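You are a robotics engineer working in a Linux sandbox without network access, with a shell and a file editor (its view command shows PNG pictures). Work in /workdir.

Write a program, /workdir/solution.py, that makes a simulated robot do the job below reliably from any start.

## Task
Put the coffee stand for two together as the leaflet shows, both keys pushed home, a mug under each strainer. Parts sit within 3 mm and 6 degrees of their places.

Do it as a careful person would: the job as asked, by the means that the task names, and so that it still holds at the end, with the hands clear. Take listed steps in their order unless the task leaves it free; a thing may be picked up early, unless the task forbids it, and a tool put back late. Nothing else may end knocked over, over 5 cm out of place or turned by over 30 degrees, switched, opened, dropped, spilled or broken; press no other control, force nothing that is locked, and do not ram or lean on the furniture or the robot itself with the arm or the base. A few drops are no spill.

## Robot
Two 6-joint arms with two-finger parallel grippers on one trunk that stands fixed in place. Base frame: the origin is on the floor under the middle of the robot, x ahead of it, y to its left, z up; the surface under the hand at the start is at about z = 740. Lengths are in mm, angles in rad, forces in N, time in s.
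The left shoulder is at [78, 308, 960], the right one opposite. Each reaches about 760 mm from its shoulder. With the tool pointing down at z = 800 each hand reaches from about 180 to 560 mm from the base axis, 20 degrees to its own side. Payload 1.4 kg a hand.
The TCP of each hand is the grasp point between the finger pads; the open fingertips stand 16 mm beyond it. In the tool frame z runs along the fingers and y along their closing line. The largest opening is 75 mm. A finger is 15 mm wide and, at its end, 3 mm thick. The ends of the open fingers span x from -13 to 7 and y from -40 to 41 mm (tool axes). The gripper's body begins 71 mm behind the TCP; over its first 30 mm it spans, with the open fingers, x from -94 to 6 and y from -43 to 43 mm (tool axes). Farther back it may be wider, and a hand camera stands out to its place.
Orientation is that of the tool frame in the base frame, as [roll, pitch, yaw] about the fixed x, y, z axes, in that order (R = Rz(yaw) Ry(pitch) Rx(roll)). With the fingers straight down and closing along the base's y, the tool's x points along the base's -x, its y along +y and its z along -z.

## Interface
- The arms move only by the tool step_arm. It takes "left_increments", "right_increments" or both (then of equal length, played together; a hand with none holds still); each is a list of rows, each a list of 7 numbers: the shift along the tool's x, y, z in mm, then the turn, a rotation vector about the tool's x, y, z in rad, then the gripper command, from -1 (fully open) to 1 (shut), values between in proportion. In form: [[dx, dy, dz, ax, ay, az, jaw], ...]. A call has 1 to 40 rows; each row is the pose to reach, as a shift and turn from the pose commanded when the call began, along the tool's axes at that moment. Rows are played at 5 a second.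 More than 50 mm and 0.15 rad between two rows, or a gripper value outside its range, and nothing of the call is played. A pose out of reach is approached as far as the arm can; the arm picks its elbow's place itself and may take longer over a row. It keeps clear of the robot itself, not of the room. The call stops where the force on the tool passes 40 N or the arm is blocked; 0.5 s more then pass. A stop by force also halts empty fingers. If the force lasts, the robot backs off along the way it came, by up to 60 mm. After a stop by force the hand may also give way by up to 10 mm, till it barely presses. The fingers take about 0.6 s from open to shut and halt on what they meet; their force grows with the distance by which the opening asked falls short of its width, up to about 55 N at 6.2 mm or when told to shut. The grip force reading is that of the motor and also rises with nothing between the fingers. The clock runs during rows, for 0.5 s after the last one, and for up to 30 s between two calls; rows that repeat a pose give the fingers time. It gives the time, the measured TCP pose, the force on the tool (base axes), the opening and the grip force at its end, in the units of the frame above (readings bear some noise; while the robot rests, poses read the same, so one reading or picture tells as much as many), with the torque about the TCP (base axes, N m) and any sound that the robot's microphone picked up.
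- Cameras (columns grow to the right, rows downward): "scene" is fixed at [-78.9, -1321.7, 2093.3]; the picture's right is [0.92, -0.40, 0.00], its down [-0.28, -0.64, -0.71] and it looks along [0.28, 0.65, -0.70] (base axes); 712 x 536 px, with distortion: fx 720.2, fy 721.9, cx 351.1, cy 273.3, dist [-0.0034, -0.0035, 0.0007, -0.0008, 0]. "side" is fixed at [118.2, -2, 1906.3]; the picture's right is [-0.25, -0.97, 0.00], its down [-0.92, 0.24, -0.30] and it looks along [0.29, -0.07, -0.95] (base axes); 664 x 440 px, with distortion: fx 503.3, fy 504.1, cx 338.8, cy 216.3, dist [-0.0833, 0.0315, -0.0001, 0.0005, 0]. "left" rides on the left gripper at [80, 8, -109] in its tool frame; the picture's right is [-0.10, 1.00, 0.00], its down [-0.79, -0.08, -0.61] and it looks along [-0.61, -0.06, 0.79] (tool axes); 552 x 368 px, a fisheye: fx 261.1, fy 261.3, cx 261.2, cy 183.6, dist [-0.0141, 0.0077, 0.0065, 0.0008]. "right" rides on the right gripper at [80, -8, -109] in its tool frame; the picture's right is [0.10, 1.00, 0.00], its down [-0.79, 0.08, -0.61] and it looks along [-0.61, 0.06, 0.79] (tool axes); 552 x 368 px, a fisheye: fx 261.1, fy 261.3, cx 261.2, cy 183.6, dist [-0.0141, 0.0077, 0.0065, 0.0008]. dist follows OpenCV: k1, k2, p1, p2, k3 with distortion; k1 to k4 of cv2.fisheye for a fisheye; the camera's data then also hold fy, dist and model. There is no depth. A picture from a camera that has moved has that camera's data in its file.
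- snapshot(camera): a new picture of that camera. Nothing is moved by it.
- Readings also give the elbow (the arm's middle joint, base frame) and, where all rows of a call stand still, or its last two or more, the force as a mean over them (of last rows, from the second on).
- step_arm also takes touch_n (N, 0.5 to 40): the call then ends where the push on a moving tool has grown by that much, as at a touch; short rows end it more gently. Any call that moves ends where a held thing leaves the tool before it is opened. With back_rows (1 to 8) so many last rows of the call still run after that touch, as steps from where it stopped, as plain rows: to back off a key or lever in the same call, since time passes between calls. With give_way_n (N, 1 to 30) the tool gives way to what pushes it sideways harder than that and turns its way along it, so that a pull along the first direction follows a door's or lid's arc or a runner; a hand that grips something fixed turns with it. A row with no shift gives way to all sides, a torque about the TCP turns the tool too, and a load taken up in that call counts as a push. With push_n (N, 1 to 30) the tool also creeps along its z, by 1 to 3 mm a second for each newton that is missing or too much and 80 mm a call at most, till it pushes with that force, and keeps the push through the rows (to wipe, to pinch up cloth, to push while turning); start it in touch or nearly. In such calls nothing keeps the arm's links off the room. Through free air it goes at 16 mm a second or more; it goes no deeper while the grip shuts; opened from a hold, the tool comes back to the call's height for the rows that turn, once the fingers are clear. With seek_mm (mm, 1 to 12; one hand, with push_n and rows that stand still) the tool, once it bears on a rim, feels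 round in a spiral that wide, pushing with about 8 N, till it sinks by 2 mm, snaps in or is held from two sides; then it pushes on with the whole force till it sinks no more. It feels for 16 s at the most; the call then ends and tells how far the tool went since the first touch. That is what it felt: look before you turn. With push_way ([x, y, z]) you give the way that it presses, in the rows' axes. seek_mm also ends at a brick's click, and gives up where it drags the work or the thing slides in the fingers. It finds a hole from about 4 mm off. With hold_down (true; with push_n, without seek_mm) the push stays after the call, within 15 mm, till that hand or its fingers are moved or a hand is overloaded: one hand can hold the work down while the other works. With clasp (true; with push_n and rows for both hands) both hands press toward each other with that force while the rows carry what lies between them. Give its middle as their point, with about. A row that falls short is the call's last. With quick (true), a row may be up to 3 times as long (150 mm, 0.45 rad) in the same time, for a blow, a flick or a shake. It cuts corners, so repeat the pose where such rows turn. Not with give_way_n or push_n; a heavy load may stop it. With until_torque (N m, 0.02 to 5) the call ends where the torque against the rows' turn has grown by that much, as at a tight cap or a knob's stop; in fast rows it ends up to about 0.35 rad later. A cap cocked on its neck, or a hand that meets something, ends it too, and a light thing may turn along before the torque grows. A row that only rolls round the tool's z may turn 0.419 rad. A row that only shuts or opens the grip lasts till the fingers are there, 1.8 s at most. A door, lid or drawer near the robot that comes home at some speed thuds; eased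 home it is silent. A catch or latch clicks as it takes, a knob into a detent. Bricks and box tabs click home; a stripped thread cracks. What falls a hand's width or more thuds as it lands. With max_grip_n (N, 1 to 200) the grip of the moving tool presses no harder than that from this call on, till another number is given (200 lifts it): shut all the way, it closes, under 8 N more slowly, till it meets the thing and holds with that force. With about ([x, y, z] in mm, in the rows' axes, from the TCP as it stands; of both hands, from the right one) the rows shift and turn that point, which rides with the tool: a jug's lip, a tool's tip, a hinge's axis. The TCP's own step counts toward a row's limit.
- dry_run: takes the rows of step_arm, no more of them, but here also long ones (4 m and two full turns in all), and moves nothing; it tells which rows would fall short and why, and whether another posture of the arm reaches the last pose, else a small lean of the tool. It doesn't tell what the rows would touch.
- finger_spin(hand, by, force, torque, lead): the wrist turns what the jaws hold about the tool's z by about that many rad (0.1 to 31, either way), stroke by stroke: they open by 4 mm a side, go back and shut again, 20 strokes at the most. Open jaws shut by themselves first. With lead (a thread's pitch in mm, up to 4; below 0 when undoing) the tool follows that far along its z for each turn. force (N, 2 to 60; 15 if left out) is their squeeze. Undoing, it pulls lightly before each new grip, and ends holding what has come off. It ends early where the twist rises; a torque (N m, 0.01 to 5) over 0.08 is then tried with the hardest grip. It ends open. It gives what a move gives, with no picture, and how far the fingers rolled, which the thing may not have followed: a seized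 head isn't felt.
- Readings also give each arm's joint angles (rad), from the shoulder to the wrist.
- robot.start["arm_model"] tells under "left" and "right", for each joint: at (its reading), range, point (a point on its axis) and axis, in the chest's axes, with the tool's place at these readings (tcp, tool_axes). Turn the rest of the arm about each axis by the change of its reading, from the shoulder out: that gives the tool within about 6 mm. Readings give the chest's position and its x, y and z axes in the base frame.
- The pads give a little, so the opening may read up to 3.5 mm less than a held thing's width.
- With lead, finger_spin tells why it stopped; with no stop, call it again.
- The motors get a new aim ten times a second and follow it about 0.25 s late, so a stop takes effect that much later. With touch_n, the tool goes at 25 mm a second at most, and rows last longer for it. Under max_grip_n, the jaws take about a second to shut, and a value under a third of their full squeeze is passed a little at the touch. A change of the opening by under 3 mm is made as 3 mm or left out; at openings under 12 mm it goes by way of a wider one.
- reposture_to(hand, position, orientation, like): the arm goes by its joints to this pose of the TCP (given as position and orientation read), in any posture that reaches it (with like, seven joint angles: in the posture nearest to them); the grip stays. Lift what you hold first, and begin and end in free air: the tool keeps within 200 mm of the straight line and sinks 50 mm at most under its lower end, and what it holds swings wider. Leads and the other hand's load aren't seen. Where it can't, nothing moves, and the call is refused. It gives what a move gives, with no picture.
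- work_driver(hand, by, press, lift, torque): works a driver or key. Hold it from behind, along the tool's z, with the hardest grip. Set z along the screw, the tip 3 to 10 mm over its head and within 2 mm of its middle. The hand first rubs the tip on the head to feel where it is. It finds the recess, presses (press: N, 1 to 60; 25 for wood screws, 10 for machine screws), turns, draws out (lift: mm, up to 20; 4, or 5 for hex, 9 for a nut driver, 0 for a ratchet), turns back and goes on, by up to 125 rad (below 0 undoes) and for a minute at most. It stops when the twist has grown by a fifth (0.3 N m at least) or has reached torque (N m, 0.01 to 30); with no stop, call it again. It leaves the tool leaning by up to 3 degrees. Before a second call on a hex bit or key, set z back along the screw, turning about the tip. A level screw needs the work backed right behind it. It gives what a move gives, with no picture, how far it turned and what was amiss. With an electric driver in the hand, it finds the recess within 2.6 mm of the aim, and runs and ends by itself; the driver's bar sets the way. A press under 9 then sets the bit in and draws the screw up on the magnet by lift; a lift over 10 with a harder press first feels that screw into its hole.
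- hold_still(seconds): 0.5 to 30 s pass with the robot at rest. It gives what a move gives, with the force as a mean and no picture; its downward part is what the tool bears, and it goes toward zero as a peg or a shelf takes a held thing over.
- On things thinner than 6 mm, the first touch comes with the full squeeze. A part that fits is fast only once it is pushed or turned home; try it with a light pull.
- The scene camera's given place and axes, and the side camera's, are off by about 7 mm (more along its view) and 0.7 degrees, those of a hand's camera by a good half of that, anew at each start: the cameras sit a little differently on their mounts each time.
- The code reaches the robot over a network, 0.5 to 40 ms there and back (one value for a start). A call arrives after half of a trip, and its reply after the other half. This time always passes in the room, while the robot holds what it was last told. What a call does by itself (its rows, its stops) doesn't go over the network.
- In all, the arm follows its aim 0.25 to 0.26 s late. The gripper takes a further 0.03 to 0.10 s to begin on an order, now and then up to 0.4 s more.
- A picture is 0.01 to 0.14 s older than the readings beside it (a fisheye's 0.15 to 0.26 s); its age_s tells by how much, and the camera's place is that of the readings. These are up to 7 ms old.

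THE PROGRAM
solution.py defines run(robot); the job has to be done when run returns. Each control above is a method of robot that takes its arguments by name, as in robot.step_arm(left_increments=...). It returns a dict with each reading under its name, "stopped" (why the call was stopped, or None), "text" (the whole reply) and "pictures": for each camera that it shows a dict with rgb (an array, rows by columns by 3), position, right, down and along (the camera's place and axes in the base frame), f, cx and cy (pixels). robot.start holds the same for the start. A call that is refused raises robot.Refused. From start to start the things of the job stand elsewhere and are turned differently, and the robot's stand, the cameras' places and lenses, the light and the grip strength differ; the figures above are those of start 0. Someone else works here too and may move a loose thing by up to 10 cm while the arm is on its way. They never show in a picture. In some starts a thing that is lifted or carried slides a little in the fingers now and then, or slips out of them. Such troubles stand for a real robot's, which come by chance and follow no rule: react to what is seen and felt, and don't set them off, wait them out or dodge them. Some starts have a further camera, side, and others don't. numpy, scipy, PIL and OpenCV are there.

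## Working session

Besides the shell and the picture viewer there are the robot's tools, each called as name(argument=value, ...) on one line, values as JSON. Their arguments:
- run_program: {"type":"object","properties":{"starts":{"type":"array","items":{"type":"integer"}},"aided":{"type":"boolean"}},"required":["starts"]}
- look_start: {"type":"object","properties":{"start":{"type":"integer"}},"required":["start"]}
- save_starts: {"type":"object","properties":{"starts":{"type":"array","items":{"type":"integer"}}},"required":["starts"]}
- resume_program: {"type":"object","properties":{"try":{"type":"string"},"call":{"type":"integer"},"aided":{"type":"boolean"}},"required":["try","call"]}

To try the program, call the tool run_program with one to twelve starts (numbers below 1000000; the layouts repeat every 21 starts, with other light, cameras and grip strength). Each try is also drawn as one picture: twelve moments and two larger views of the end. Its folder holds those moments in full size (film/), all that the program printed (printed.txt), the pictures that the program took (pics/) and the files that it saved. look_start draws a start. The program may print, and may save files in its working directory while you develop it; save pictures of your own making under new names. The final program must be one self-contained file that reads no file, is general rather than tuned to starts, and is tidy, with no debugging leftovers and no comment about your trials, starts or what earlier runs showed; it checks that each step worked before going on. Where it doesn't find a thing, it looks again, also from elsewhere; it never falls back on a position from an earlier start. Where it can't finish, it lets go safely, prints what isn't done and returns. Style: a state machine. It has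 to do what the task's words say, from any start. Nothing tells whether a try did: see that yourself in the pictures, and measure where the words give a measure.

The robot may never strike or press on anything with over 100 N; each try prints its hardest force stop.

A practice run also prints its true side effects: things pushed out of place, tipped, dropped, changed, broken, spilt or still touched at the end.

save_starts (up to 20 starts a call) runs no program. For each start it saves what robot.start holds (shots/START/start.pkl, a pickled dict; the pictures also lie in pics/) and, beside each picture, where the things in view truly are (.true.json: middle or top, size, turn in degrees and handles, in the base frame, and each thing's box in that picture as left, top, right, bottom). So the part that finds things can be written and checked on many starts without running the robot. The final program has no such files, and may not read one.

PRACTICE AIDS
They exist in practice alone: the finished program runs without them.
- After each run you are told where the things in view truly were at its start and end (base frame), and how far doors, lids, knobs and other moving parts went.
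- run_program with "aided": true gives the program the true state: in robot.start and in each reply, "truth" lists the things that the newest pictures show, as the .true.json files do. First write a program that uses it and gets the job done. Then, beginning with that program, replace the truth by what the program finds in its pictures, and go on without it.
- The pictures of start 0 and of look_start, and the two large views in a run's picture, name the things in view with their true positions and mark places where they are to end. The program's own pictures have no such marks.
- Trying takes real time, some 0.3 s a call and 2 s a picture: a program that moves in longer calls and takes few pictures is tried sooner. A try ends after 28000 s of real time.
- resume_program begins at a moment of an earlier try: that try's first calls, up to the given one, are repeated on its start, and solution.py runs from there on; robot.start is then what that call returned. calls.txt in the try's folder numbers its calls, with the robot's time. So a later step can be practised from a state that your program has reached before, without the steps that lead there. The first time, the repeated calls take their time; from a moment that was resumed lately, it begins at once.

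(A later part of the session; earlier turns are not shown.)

```bash
cd /workdir; wc -l src/*; ls dev; ls
```

```text
   164 src/a_geometry.py
   264 src/b_shapes.py
   130 src/c_belief.py
   275 src/d_view.py
   338 src/e_world.py
   126 src/f_parts.py
   256 src/g_plan.py
   131 src/h_arm.py
   539 src/m_machine.py
  2223 total
base.py
cal1.py
cal2.py
cal3.py
collect.py
common.py
e1.py
e2.py
e3.py
e4.py
ed.py
edge0.py
lg.sh
lib.py
mk.sh
ov.py
sh.py
sm.py
t_bias.py
t_col.py
t_det.py
t_dry.py
t_fake.py
t_finger.py
t_free.py
t_held.py
t_ins.py
t_joint.py
t_plan.py
t_replay.py
t_tab.py
t_track.py
t_why.py
tail.py
zoom.py
dev
pics
runs
shots
solution.py
src
src_bak1
src_bak2
src_bak3
start0
tmp
```

```bash
cd /workdir; cat src/m_machine.py
```

```text
# -------------------------------------------------------------------------------------------- state machine

@dataclass(eq=False)
class Seat:
    """A place on the stand, in the frame of the base, with the part that is fitted there and the goes it took."""
    kind: Kind
    local: np.ndarray
    part: Thing = None
    goes: int = 0


class Assembly:
    """The state machine. Each state is a method that does one step, checks it and gives the next state."""
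    PATIENCE = 14  # troubles in a row

    def __init__(self, robot):
        self.robot, self.world = robot, World(robot.start)
        self.arms = {hand: Arm(robot, self.world, hand) for hand in HANDS}
        self.seats = [Seat(KINDS[name], local) for name, places in STEPS for local in places]
        self.base, self.leaflet = self.world.add("base", BASE), self.world.add("leaflet", LEAFLET)
        for seat in sorted(self.seats, key=lambda seat: -seat.kind.shape.radius * (seat.kind.name != "strainer")):
            self.world.add(seat.kind.name, seat.kind.shape)
        self.part = self.move = self.seat = self.watcher = None
        self.avoided, self.readied, self.troubles, self.goes, self.transfers = [], [], 0, 0, 0

    def run(self, state=None):
        state = state or self.survey
        while state:
            try:
                state = self.enter(state)
            except (Trouble, self.robot.Refused) as trouble:
                print("Trouble:", trouble)
                self.troubles += 1
                state = self.recover if self.troubles < self.PATIENCE else self.give_up

    def enter(self, state):
        return state()

    # Seats.

    def open_seats(self, name=None):
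        return [seat for seat in self.seats if not seat.part and name in (None, seat.kind.name)]

    def place(self, seat):
        """The pose of a seat, going by the part that bears it."""
        hosts = [other for other in self.seats if other.part and other.kind.name == seat.kind.host]
        if not hosts:
            return self.base.pose @ seat.local
        host = min(hosts, key=lambda other: apart(other.local, seat.local)[0])
        return host.part.pose @ inverse(host.local) @ seat.local

    def misfit(self, part, goal):
        """How far a part is from a pose, in mm and degrees, leaving out the turns that don't change it."""
        distances, angles = apart(goal @ part.kind.twins, part.pose)
        if len(part.kind.twins) > 2:
            angles = np.degrees(np.arccos([min(1, goal[:3, Z] @ part.pose[:3, Z])]))
        return distances.min(), angles.min()

    # Looking.

    def look(self, camera, fingers=False):
        """Takes a picture, learns from it, and searches it for the things that are missing."""
        world = self.world
        if camera in HANDS and not world.still:
            self.arms[camera].rest()
            world.still = True
        view = View(self.robot.snapshot(camera=camera)["pictures"][camera], world.cameras[camera])
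        if fingers:
            world.observe(view, world.limbs[camera].fingers)
        view.fits = world.observe(view, [thing for thing in world.present() if thing.shape.clear])
        for thing, fit in view.fits.items():
            if thing.status == "loose":
                world.judge(view, thing, fit)
        if view.fisheye and self.sees(view, self.part) and self.part.status in ("loose", "held"):
            world.turn_right(view, self.part, 20)
        world.map_table(view)
        for thing in world.things:
            if thing.status == "missing":
                world.find(view, thing, thing.kind.rests if thing.kind else SAME, 0.42)
        return view

    def sees(self, view, thing):
        return bool(view) and thing in view.fits and view.fits[thing].quality > GOOD_FIT

    def fixed_cameras(self):
        return sorted(set(self.world.cameras) - set(HANDS), reverse=True)

    def scene(self, hand, *ignored):
        limbs = self.world.limbs
        things = [thing for thing in self.world.present() if thing not in ignored and thing is not limbs[hand].held]
        scene = Scene(things, limbs[OTHER[hand]].balls())
        if not self.world.named("rack"):
            scene.floor = TABLE + 125
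        return scene

    def park(self, hand):
        side, self.watcher = 1 if hand == "left" else -1, None
        goal = pointing(WAIST[hand] + [140, side * 190, 60], side * 55, 20)
        if apart(self.world.limbs[hand].pose, goal)[0] > 30:
            self.arms[hand].travel(goal, self.scene(hand))

    def watch(self, hand, points, beside=None):
        """Brings a free hand's camera to where it shows some points well, and looks. Gives the view, or None."""
        arm = self.arms[hand]
        for goal in vantages(self.world, hand, self.scene(hand), points, beside)[:3]:
            try:
                arm.travel(goal, self.scene(hand))
                arm.set_gap(75)
                return self.look(hand)
            except Trouble as trouble:
                print("No view:", trouble)
        return None

    def watch_with_either(self, points, beside=None):
        for hand in sorted(HANDS, key=lambda hand: length(points.mean(0) - WAIST[hand])):
            if not self.world.limbs[hand].held:
                if not self.world.limbs[OTHER[hand]].held:
                    self.park(OTHER[hand])
                view = self.watch(hand, points, beside)
                if view:
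                    return view
        return None

    def measure_held(self, share=1.0):
        """Sees how the part sits in the fingers, with the other hand's camera too if that is watching or has to."""
        part, hand = self.part, self.world.holder(self.part).hand
        self.world.loosen(part, share)
        if any([self.sees(self.look(camera), part) for camera in (hand, self.watcher) if camera]):
            return
        self.world.loosen(part, 2.5)
        view = self.watch(OTHER[hand], part.points, self.world.cameras[hand].pose[:3, 3])
        seen = self.sees(view, part) | self.sees(self.look(hand), part)
        self.park(OTHER[hand])
        if not seen:
            raise Trouble(f"the {part.name} doesn't show well in the fingers")

    # Planning.

    def plan(self, part):
        """Plans a part's next move. One that isn't due yet is only moved if it would be hard to take later."""
        seats = self.open_seats(part.name)
        goals = np.array([self.place(seat) for seat in seats]) @ pose(part.kind.short * unit(part.kind.entry))
        before = list(itertools.takewhile(lambda seat: seat not in seats, self.open_seats()))
        self.part, self.move, roomy = part, None, None
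        for leeway in (0, 1):
            scene = Scene([thing for thing in self.world.present() if thing is not part])
            scene.leeway = leeway
            planner, stops = Planner(self.world, part, scene, self.avoided), self.world.stops(part)
            scene.shapes += [(seat.kind.shape, self.place(seat)) for seat in before]
            later = Planner(self.world, part, scene, self.avoided).plan(goals, stops) if before else None
            if later and later.cost < 7 and part.status == "loose":
                return None
            self.move = planner.plan(goals, stops, stop_first=bool(before))
            if later and part.status == "loose" and not (self.move and self.move.cost < later.cost - 1):
                return None
            if self.move and (self.move.ending == "seat" or not self.transfers or part.status == "loose"):
                break
            roomy = self.move = roomy or self.move
        if self.move:
            self.seat = seats[apart(goals, self.move.goal)[0].argmin()]
        return self.move

    def plan_stop(self):
        """Plans to put the held part down wherever that is easiest."""
        part, stops = self.part, self.world.stops(self.part)
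        scene = Scene([thing for thing in self.world.present() if thing is not part])
        scene.leeway, self.move, self.troubles = 1, None, self.troubles + 1
        if len(stops):
            planner = Planner(self.world, part, scene)
            costs = planner.costs(stops, (0, 0, self.world.lift(part)), np.isfinite(planner.taking))
            move = planner.cheapest(costs, stops, "stop")
            self.move = move if np.isfinite(move.cost) else None
        return self.move

    def tool_for(self, placed):
        """The pose of the tool that puts the held part at a pose."""
        return placed @ inverse(self.part.frame.local)

    def goal(self, back=0.0):
        """The pose of the tool that has the held part so far from where the hand is to leave it in its seat."""
        kind, seat = self.part.kind, self.place(self.seat)
        twin = kind.twins[apart(seat @ kind.twins, self.move.goal)[1].argmin()]
        aside = {"key": shift(z=2.2 + max(0, back - 16) / 2), "strainer": shift(y=-min(5, 0.7 + back / 5))}
        return self.tool_for(seat @ twin @ pose((kind.short + back) * unit(kind.entry)) @ aside.get(kind.name, pose()))

    # Taking and leaving.

    def way_out(self, hand, grasp, placed):
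        """The pose from which an open hand comes in for a grasp, or to which it leaves."""
        tool, scene = placed @ grasp.tools, self.scene(hand, self.part)
        scene.leeway = 1
        cost, chosen = exit_costs(self.world.limbs[hand].linkage, scene, tool[None], grasp[None])
        return tool @ pose(EXITS[chosen[0] if np.isfinite(cost[0]) else grasp.exits.argmax()])

    def close_in(self, hand, grasp, target):
        """Comes up to a grasp on a target, looks at the part once more, and puts the open fingers round it."""
        arm, part = self.arms[hand], self.part
        arm.set_gap(min(grasp.openings, arm.limb.gap + 0.3))
        for _ in range(3):
            expected = target()
            arm.travel(self.way_out(hand, grasp, expected), self.scene(hand))
            arm.set_gap(grasp.openings)
            seen = self.sees(self.look(hand), part)
            distance, angle = apart(expected, target())
            if not seen or part.status == "missing" or distance > 25 or angle > 25:
                raise Trouble(f"the {part.name} isn't where it was")
            if distance < 6 and angle < 6:
                break
        tool, start = target() @ grasp.tools, self.way_out(hand, grasp, target())
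        arm.nudge(start)
        arm.glide(between(start, tool, 0.55))
        arm.settle(between(start, tool, 0.55), 1.5, way=unit((tool - start)[:3, 3]))
        arm.glide(tool, 7)
        arm.settle(tool, 1.2)

    def take(self, hand, grasp):
        limb, part = self.world.limbs[hand], self.part
        self.close_in(hand, grasp, lambda: part.pose)
        self.arms[hand].set_gap(0)
        if not -5 < limb.gap - grasp.widths < 7 or limb.gap < 1:
            self.leave(hand, grasp)
            part.frame.shake(spread((5, 5, 0.5), (1, 1, 8)), part.shape.middle)
            raise Trouble(f"the fingers don't hold the {part.name}")
        self.world.hold(limb, part, grasp)

    def leave(self, hand, grasp):
        """Opens the fingers from a grasp and draws the hand away."""
        arm = self.arms[hand]
        way_out = self.way_out(hand, grasp, arm.limb.pose @ inverse(grasp.tools))
        arm.set_gap(grasp.openings)
        arm.glide(between(arm.limb.pose, way_out, 0.4), 7)
        arm.glide(way_out, 20)

    def let_go(self, status, local, sigmas, parent=None):
        """Leaves the held part, which is then taken to be near a pose."""
        part, limb = self.part, self.world.holder(self.part)
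        grasp = replace(limb.grasp, tools=inverse(part.frame.local))
        limb.unload()
        part.put(status, local, sigmas, parent)
        self.leave(limb.hand, grasp)

    def count_transfer(self):
        self.transfers += 1
        if self.transfers % 7 == 0:
            raise Trouble(f"the {self.part.name} keeps changing hands")

    def lower(self):
        """Leaves the held part at the stop that is planned."""
        arm, part, goal = self.arms[self.move.hand], self.part, self.move.goal
        lift = self.world.lift(part)
        self.park(OTHER[arm.hand])
        arm.travel(arm.first_in_reach(*shift(z=[lift + 8, lift]) @ self.tool_for(goal)), self.scene(arm.hand))
        self.measure_held()
        arm.settle(shift(z=lift) @ self.tool_for(goal), 1.5)
        arm.glide(shift(z=20 if part.name == "crest" else 11) @ self.tool_for(goal))
        if arm.press(self.tool_for(goal), DOWN, part.frame.local[:3, 3]) > (12 if part.name == "strainer" else 8):
            arm.glide(shift(z=lift) @ self.tool_for(goal))
            raise Trouble(f"the {part.name} meets something on its way down")
        self.let_go("loose", goal, spread((3, 3, 0.5), (0.5, 0.5, 4)))

    # States.

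    def survey(self):
        """Finds the things with the fixed cameras, and relates the hands' cameras to them."""
        for hand in HANDS:
            self.park(hand)
        for camera in self.fixed_cameras():
            self.look(camera)
        middle = np.mean([thing.pose[:3, 3] for thing in self.world.present()] or [(500, 0, TABLE)], 0)
        for hand in HANDS:
            toward = middle - WAIST[hand]
            yaw = np.degrees(np.arctan2(toward[Y], toward[X]))
            for swing, roll in ((0, 0), (-20 * np.sign(yaw), 60 * np.sign(yaw))):
                goal = pose(WAIST[hand]) @ turn(Z, yaw + swing) @ pointing((290, 0, 10), 0, 0, roll)
                self.arms[hand].travel(goal, self.scene(hand))
                self.look(hand, fingers=True)
            self.park(hand)
        return self.locate

    def locate(self):
        """Looks from ever new places until every thing is found and has been seen from near by."""
        world, visited = self.world, [np.zeros(2)]
        for _ in range(40):
            doubtful = [thing for thing in world.things if thing.status == "loose" and not thing.confirmed]
            missing = [thing for thing in world.things if thing.status == "missing"]
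            if set(doubtful) - {self.leaflet}:
                thing = next(thing for thing in doubtful if thing is not self.leaflet)
                thing.looks += 1
                visited.append(thing.pose[:2, 3])
                seen = self.watch_with_either(thing.points)
                thing.confirmed |= thing.status == "loose" and (not seen or thing.looks > 2)
            elif missing:
                world.guess_strainer()
                spots = [hint[:3, 3] for thing in missing for hint in thing.hints]
                spots = [spot for spot in spots if cdist([spot[:2]], visited).min() > 30]
                if not spots:
                    table = PLAN[cv2.erode(world.table, np.ones((25, 25))) > 0]
                    spots = [np.r_[table[cdist(table, visited).min(1).argmax()], TABLE]]
                visited.append(spots[0][:2])
                self.watch_with_either(spots[0][None])
            else:
                if not world.named("rack"):
                    world.add_fixtures()
                return self.choose
        print("Not found:", ", ".join(thing.name for thing in world.things if thing.status == "missing"))
        return self.give_up

    def choose(self):
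        """Picks the next part in the leaflet's order and plans its first move."""
        world = self.world
        for hand in HANDS:
            self.park(hand)
        self.look(self.fixed_cameras()[0])
        if any(thing.status == "missing" or thing.kind and not thing.confirmed for thing in world.things):
            return self.locate
        if not self.open_seats():
            return self.inspect
        name = self.open_seats()[0].kind.name
        for part in world.named("board") + world.named("key") if name == "post" else ():
            if part.status == "loose" and part not in self.readied:
                if self.plan(part):
                    return self.fetch
                self.readied.append(part)
        parts = [part for part in world.named(name) if part.status == "loose"]
        parts.sort(key=lambda part: (part is not self.part, cdist([part.pose[:3, 3]], list(WAIST.values())).min()))
        for part in parts:
            if self.plan(part):
                return self.fetch
        for part in parts:
            part.confirmed, part.looks = False, 0
        self.troubles += 2
        raise Trouble(f"no way to bring a {name} to its place")

    def fetch(self):
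        """Takes the part and lifts it."""
        arm, lift = self.arms[self.move.hand], self.world.lift(self.part)
        self.park(OTHER[arm.hand])
        self.take(arm.hand, self.move.grasp)
        clear = shift(z=lift) @ arm.limb.pose
        arm.glide(clear, 9)
        arm.settle(clear, 5, self.part.frame.local[:3, 3])
        return self.carry

    def carry(self):
        """Sees how the part sits in the fingers, and plans from there."""
        self.measure_held()
        if not self.plan(self.part) and not self.plan_stop():
            raise Trouble(f"no way on with the {self.part.name}")
        return {"seat": self.bring, "stop": self.set_down, "hand": self.hand_over}[self.move.ending]

    def set_down(self):
        """Puts the part down at a stop, to take it anew."""
        part = self.part
        self.count_transfer()
        self.lower()
        self.look(self.move.hand)
        due = part.name == self.open_seats()[0].kind.name
        return self.fetch if due and part.status == "loose" and self.plan(part) else self.choose

    def hand_over(self):
        """Passes the part to the other hand."""
        move, part = self.move, self.part
        giver, taker = self.arms[move.hand], self.arms[OTHER[move.hand]]
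        self.count_transfer()
        self.park(taker.hand)
        giver.travel(move.goal @ move.grasp.tools, self.scene(giver.hand))
        giver.settle(move.goal @ move.grasp.tools, 3)
        self.measure_held()
        self.take(taker.hand, move.taker)
        self.leave(giver.hand, move.grasp)
        self.park(giver.hand)
        return self.carry

    def bring(self):
        """Brings the part up to its seat, and the other hand's camera to where it shows the two from another side."""
        arm, part = self.arms[self.move.hand], self.part
        entry = length(part.kind.entry)
        self.park(OTHER[arm.hand])
        standoffs = [self.goal(back) for back in (entry + 8, entry, part.kind.engagement + 7)]
        arm.travel(arm.first_in_reach(*standoffs), self.scene(arm.hand))
        arm.settle(arm.first_in_reach(*standoffs[1:]), 2)
        self.measure_held()
        way = -part.pose[:3, :3] @ unit(part.kind.entry)
        nose = part.points[part.points @ way > (part.points @ way).max() - (22 if part.kind.snug else 99)]
        if part.name != "dish":
            if self.watch(OTHER[arm.hand], loft(nose, nose + 0.4 * entry * way), arm.limb.camera.pose[:3, 3]):
                self.watcher = OTHER[arm.hand]
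        self.goes = 0
        return self.carry if self.misfit(part, self.place(self.seat))[1] > 45 else self.line_up

    def line_up(self):
        """Holds the part just before the rim of its seat, and measures both again."""
        arm, part = self.arms[self.move.hand], self.part
        before = self.goal(part.kind.engagement + 7)
        arm.glide(before, 8)
        arm.settle(before, 1.8, part.frame.local[:3, 3])
        self.goes += 1
        if self.goes > 6:
            raise Trouble(f"the {part.name} doesn't go into its seat")
        if self.watcher or self.goes > 1:
            self.measure_held(0.4)
        return self.insert

    def insert(self):
        """Presses the part gently into its seat. If it lands on the rim, or askew, it is lined up anew."""
        arm, part, kind = self.arms[self.move.hand], self.part, self.part.kind
        way = -self.place(self.seat)[:3, :3] @ unit(kind.entry)
        aside = np.cross(way, RANDOM.normal(size=3)) * 0.4 * (kind.snug and self.goes > 2)
        nose = carry(part.frame.local, [-24 * unit(kind.entry) * bool(kind.short)])[0]
        gates, guided = ((kind.engagement,), kind.engagement - 5) if kind.snug else ((kind.engagement, 0), -np.inf)
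        if kind.name == "strainer":
            arm.glide(self.goal(14), 6)
        lead = 10 + min(self.goes, 4) * kind.snug + (not kind.snug)
        short = arm.press(pose(aside) @ self.goal(), way, nose, gates, guided, 1.5 if kind.short else -5, lead)
        if short > (5 if kind.short else 3):
            self.base.frame.shake(spread((0.5, 0.5, 0), (0, 0, 0.2)))
            return self.line_up
        self.measure_held(0.4)
        goal = self.goal() @ part.frame.local
        distance, angle = self.misfit(part, pose(0.5 * way * ((part.pose - goal)[:3, 3] @ way)) @ goal)
        tolerance = (6, 6) if kind.snug else (1.3 + 0.2 * self.goes + 0.6 * (kind.name == "dish"), 2.5 + 0.4 * self.goes)
        return self.release if distance < tolerance[0] and angle < tolerance[1] else self.line_up

    def release(self):
        """Lets go of the part in its seat."""
        self.seat.goes += 1
        self.let_go("fitted", inverse(self.base.pose) @ self.part.pose, spread(1.5, 2), self.base.frame)
        self.base.frame.shake(spread((1, 1, 0), (0, 0, 0.4)))
        return self.drive if self.part.kind.short else self.check

    def drive(self):
        """Pushes a key home by pinching its head against the tenon, which leaves the stand where it is."""
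        part, seat, options = self.part, self.seat, []
        scene = Scene([thing for thing in self.world.present() if thing is not part])
        scene.leeway = 1
        for hand in HANDS:
            linkage, costs = self.world.limbs[hand].linkage, KEY_PINCHES.costs
            for grasps in (KEY_REACHES, KEY_PINCHES):
                tools = self.place(seat) @ grasps.tools
                costs = costs + np.maximum(posture_costs(linkage, scene, tools, hand_balls(hand, grasps.openings)),
                                           exit_costs(linkage, scene, tools, grasps)[0])
            options.append((costs.min(), hand, costs.argmin()))
        cost, hand, best = min(options)
        if not np.isfinite(cost):
            raise Trouble("no way to push the key home")
        arm, self.move, rise = self.arms[hand], Move(cost, hand, KEY_PINCHES[best], "seat", self.place(seat)), 0
        self.park(OTHER[hand])
        for _ in range(3):
            self.close_in(hand, KEY_REACHES[best], lambda: self.place(seat) @ shift(z=rise))
            out = arm.pinch(inverse(KEY_REACHES.tools[best]) @ KEY_PINCHES.tools[best], 29) - KEY_PINCHES.widths[best]
            self.leave(hand, replace(KEY_PINCHES[best], openings=np.clip(out + 46, 46, 75)))
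            if out > -5:
                part.put("fitted", seat.local @ shift(x=-max(0, out)), spread((3, 0.5, 0.5), 1), self.base.frame)
            if -5 < out < 1.5:
                break
            rise += 2 * np.sign(out)
        return self.check

    def check(self):
        """Measures how the part sits, from more than one side unless its seat guides it, and has it redone if need be."""
        part, seat = self.part, self.seat
        limits = np.array((3.0, 4.0) if part.kind.snug or len(part.kind.twins) > 2 else (2.0, 4.0))
        limits = np.maximum(limits, (2.8, 5.5)) if seat.goes > 2 else limits
        view, sights = self.look(self.move.hand if self.move else "left"), 0
        for _ in range(3):
            sights += self.sees(view, part)
            if sights >= 2 - part.kind.snug and (self.misfit(part, self.place(seat)) < limits).all():
                break
            view = self.watch_with_either(part.points, view.frame.pose[:3, 3] if view else None)
        if not sights:
            part.lose(self.place(seat))
            raise Trouble(f"the {part.name} isn't in its seat")
        if not (self.misfit(part, self.place(seat)) < limits).all():
            if part.kind.short and (self.misfit(part, self.place(seat)) < np.array((30, 15))).all():
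                self.troubles += 2
                return self.drive if self.troubles < self.PATIENCE else self.give_up
            part.status = "loose"
            raise Trouble(f"the {part.name} sits badly")
        if part.kind.snug:
            part.put("fitted", seat.local, spread(0.5, 0.15), self.base.frame)
        seat.part, self.avoided, self.troubles, self.transfers = part, [], 0, 0
        return self.choose

    def recover(self):
        """After a trouble: goes on with a part that is still in the fingers, or else looks for it anew."""
        part, limb = self.part, self.world.holder(self.part) if self.part else None
        if self.move:
            self.avoided.append((self.move.hand, self.move.grasp.tools))
        if limb and self.arms[limb.hand].grips():
            return self.carry
        if limb:
            limb.unload()
            part.lose(*[self.place(seat) for seat in self.open_seats(part.name)])
        elif part and part.status == "fitted" and not self.seat.part:
            return self.check
        elif part and part.status == "loose":
            part.confirmed, part.looks = False, 0
        return self.choose if self.world.named("rack") else self.survey

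    def inspect(self):
        """Looks the finished stand over from both sides, and takes up again what has shifted and can be got at."""
        for seat in self.seats:
            seat.part.frame.shake(spread(0.5, 0.3) if seat.kind.snug else spread((1.5, 1.5, 0.5), (0.7, 0.7, 2)))
        points = loft(*[seat.part.points for seat in self.seats])
        for hand in HANDS:
            self.watch(hand, points)
            self.park(hand)
        for seat in self.seats[::-1]:
            distance, angle = self.misfit(seat.part, self.place(seat))
            if distance > 2.8 or angle > 5.5:
                if seat.kind.name in ("strainer", "crest", "key", "mug") and seat.goes < 4:
                    self.part, self.seat, seat.part, seat.goes = seat.part, seat, None, seat.goes + 1
                    return self.check
                print(f"Not done: a {seat.kind.name} is {distance:.0f} mm and {angle:.0f} degrees from its place.")
        return None

    def give_up(self):
        """Puts down what a hand holds, draws the hands back, and tells what is left to do."""
        for step in (self.put_away, *[partial(self.park, hand) for hand in HANDS]):
            try:
                step()
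            except (Trouble, self.robot.Refused) as trouble:
                print("Trouble:", trouble)
        print("Not done:", ", ".join(seat.kind.name for seat in self.open_seats()))
        return None

    def put_away(self):
        limb = self.part and self.world.holder(self.part)
        if limb and self.plan_stop():
            self.lower()
        elif limb:
            self.arms[limb.hand].press(pose([0, 0, TABLE - limb.pose[Z, 3]]) @ limb.pose, DOWN, (0, 0, 0))
            self.let_go("loose", self.part.pose, spread(5, 5))


def run(robot):
    Assembly(robot).run()
```

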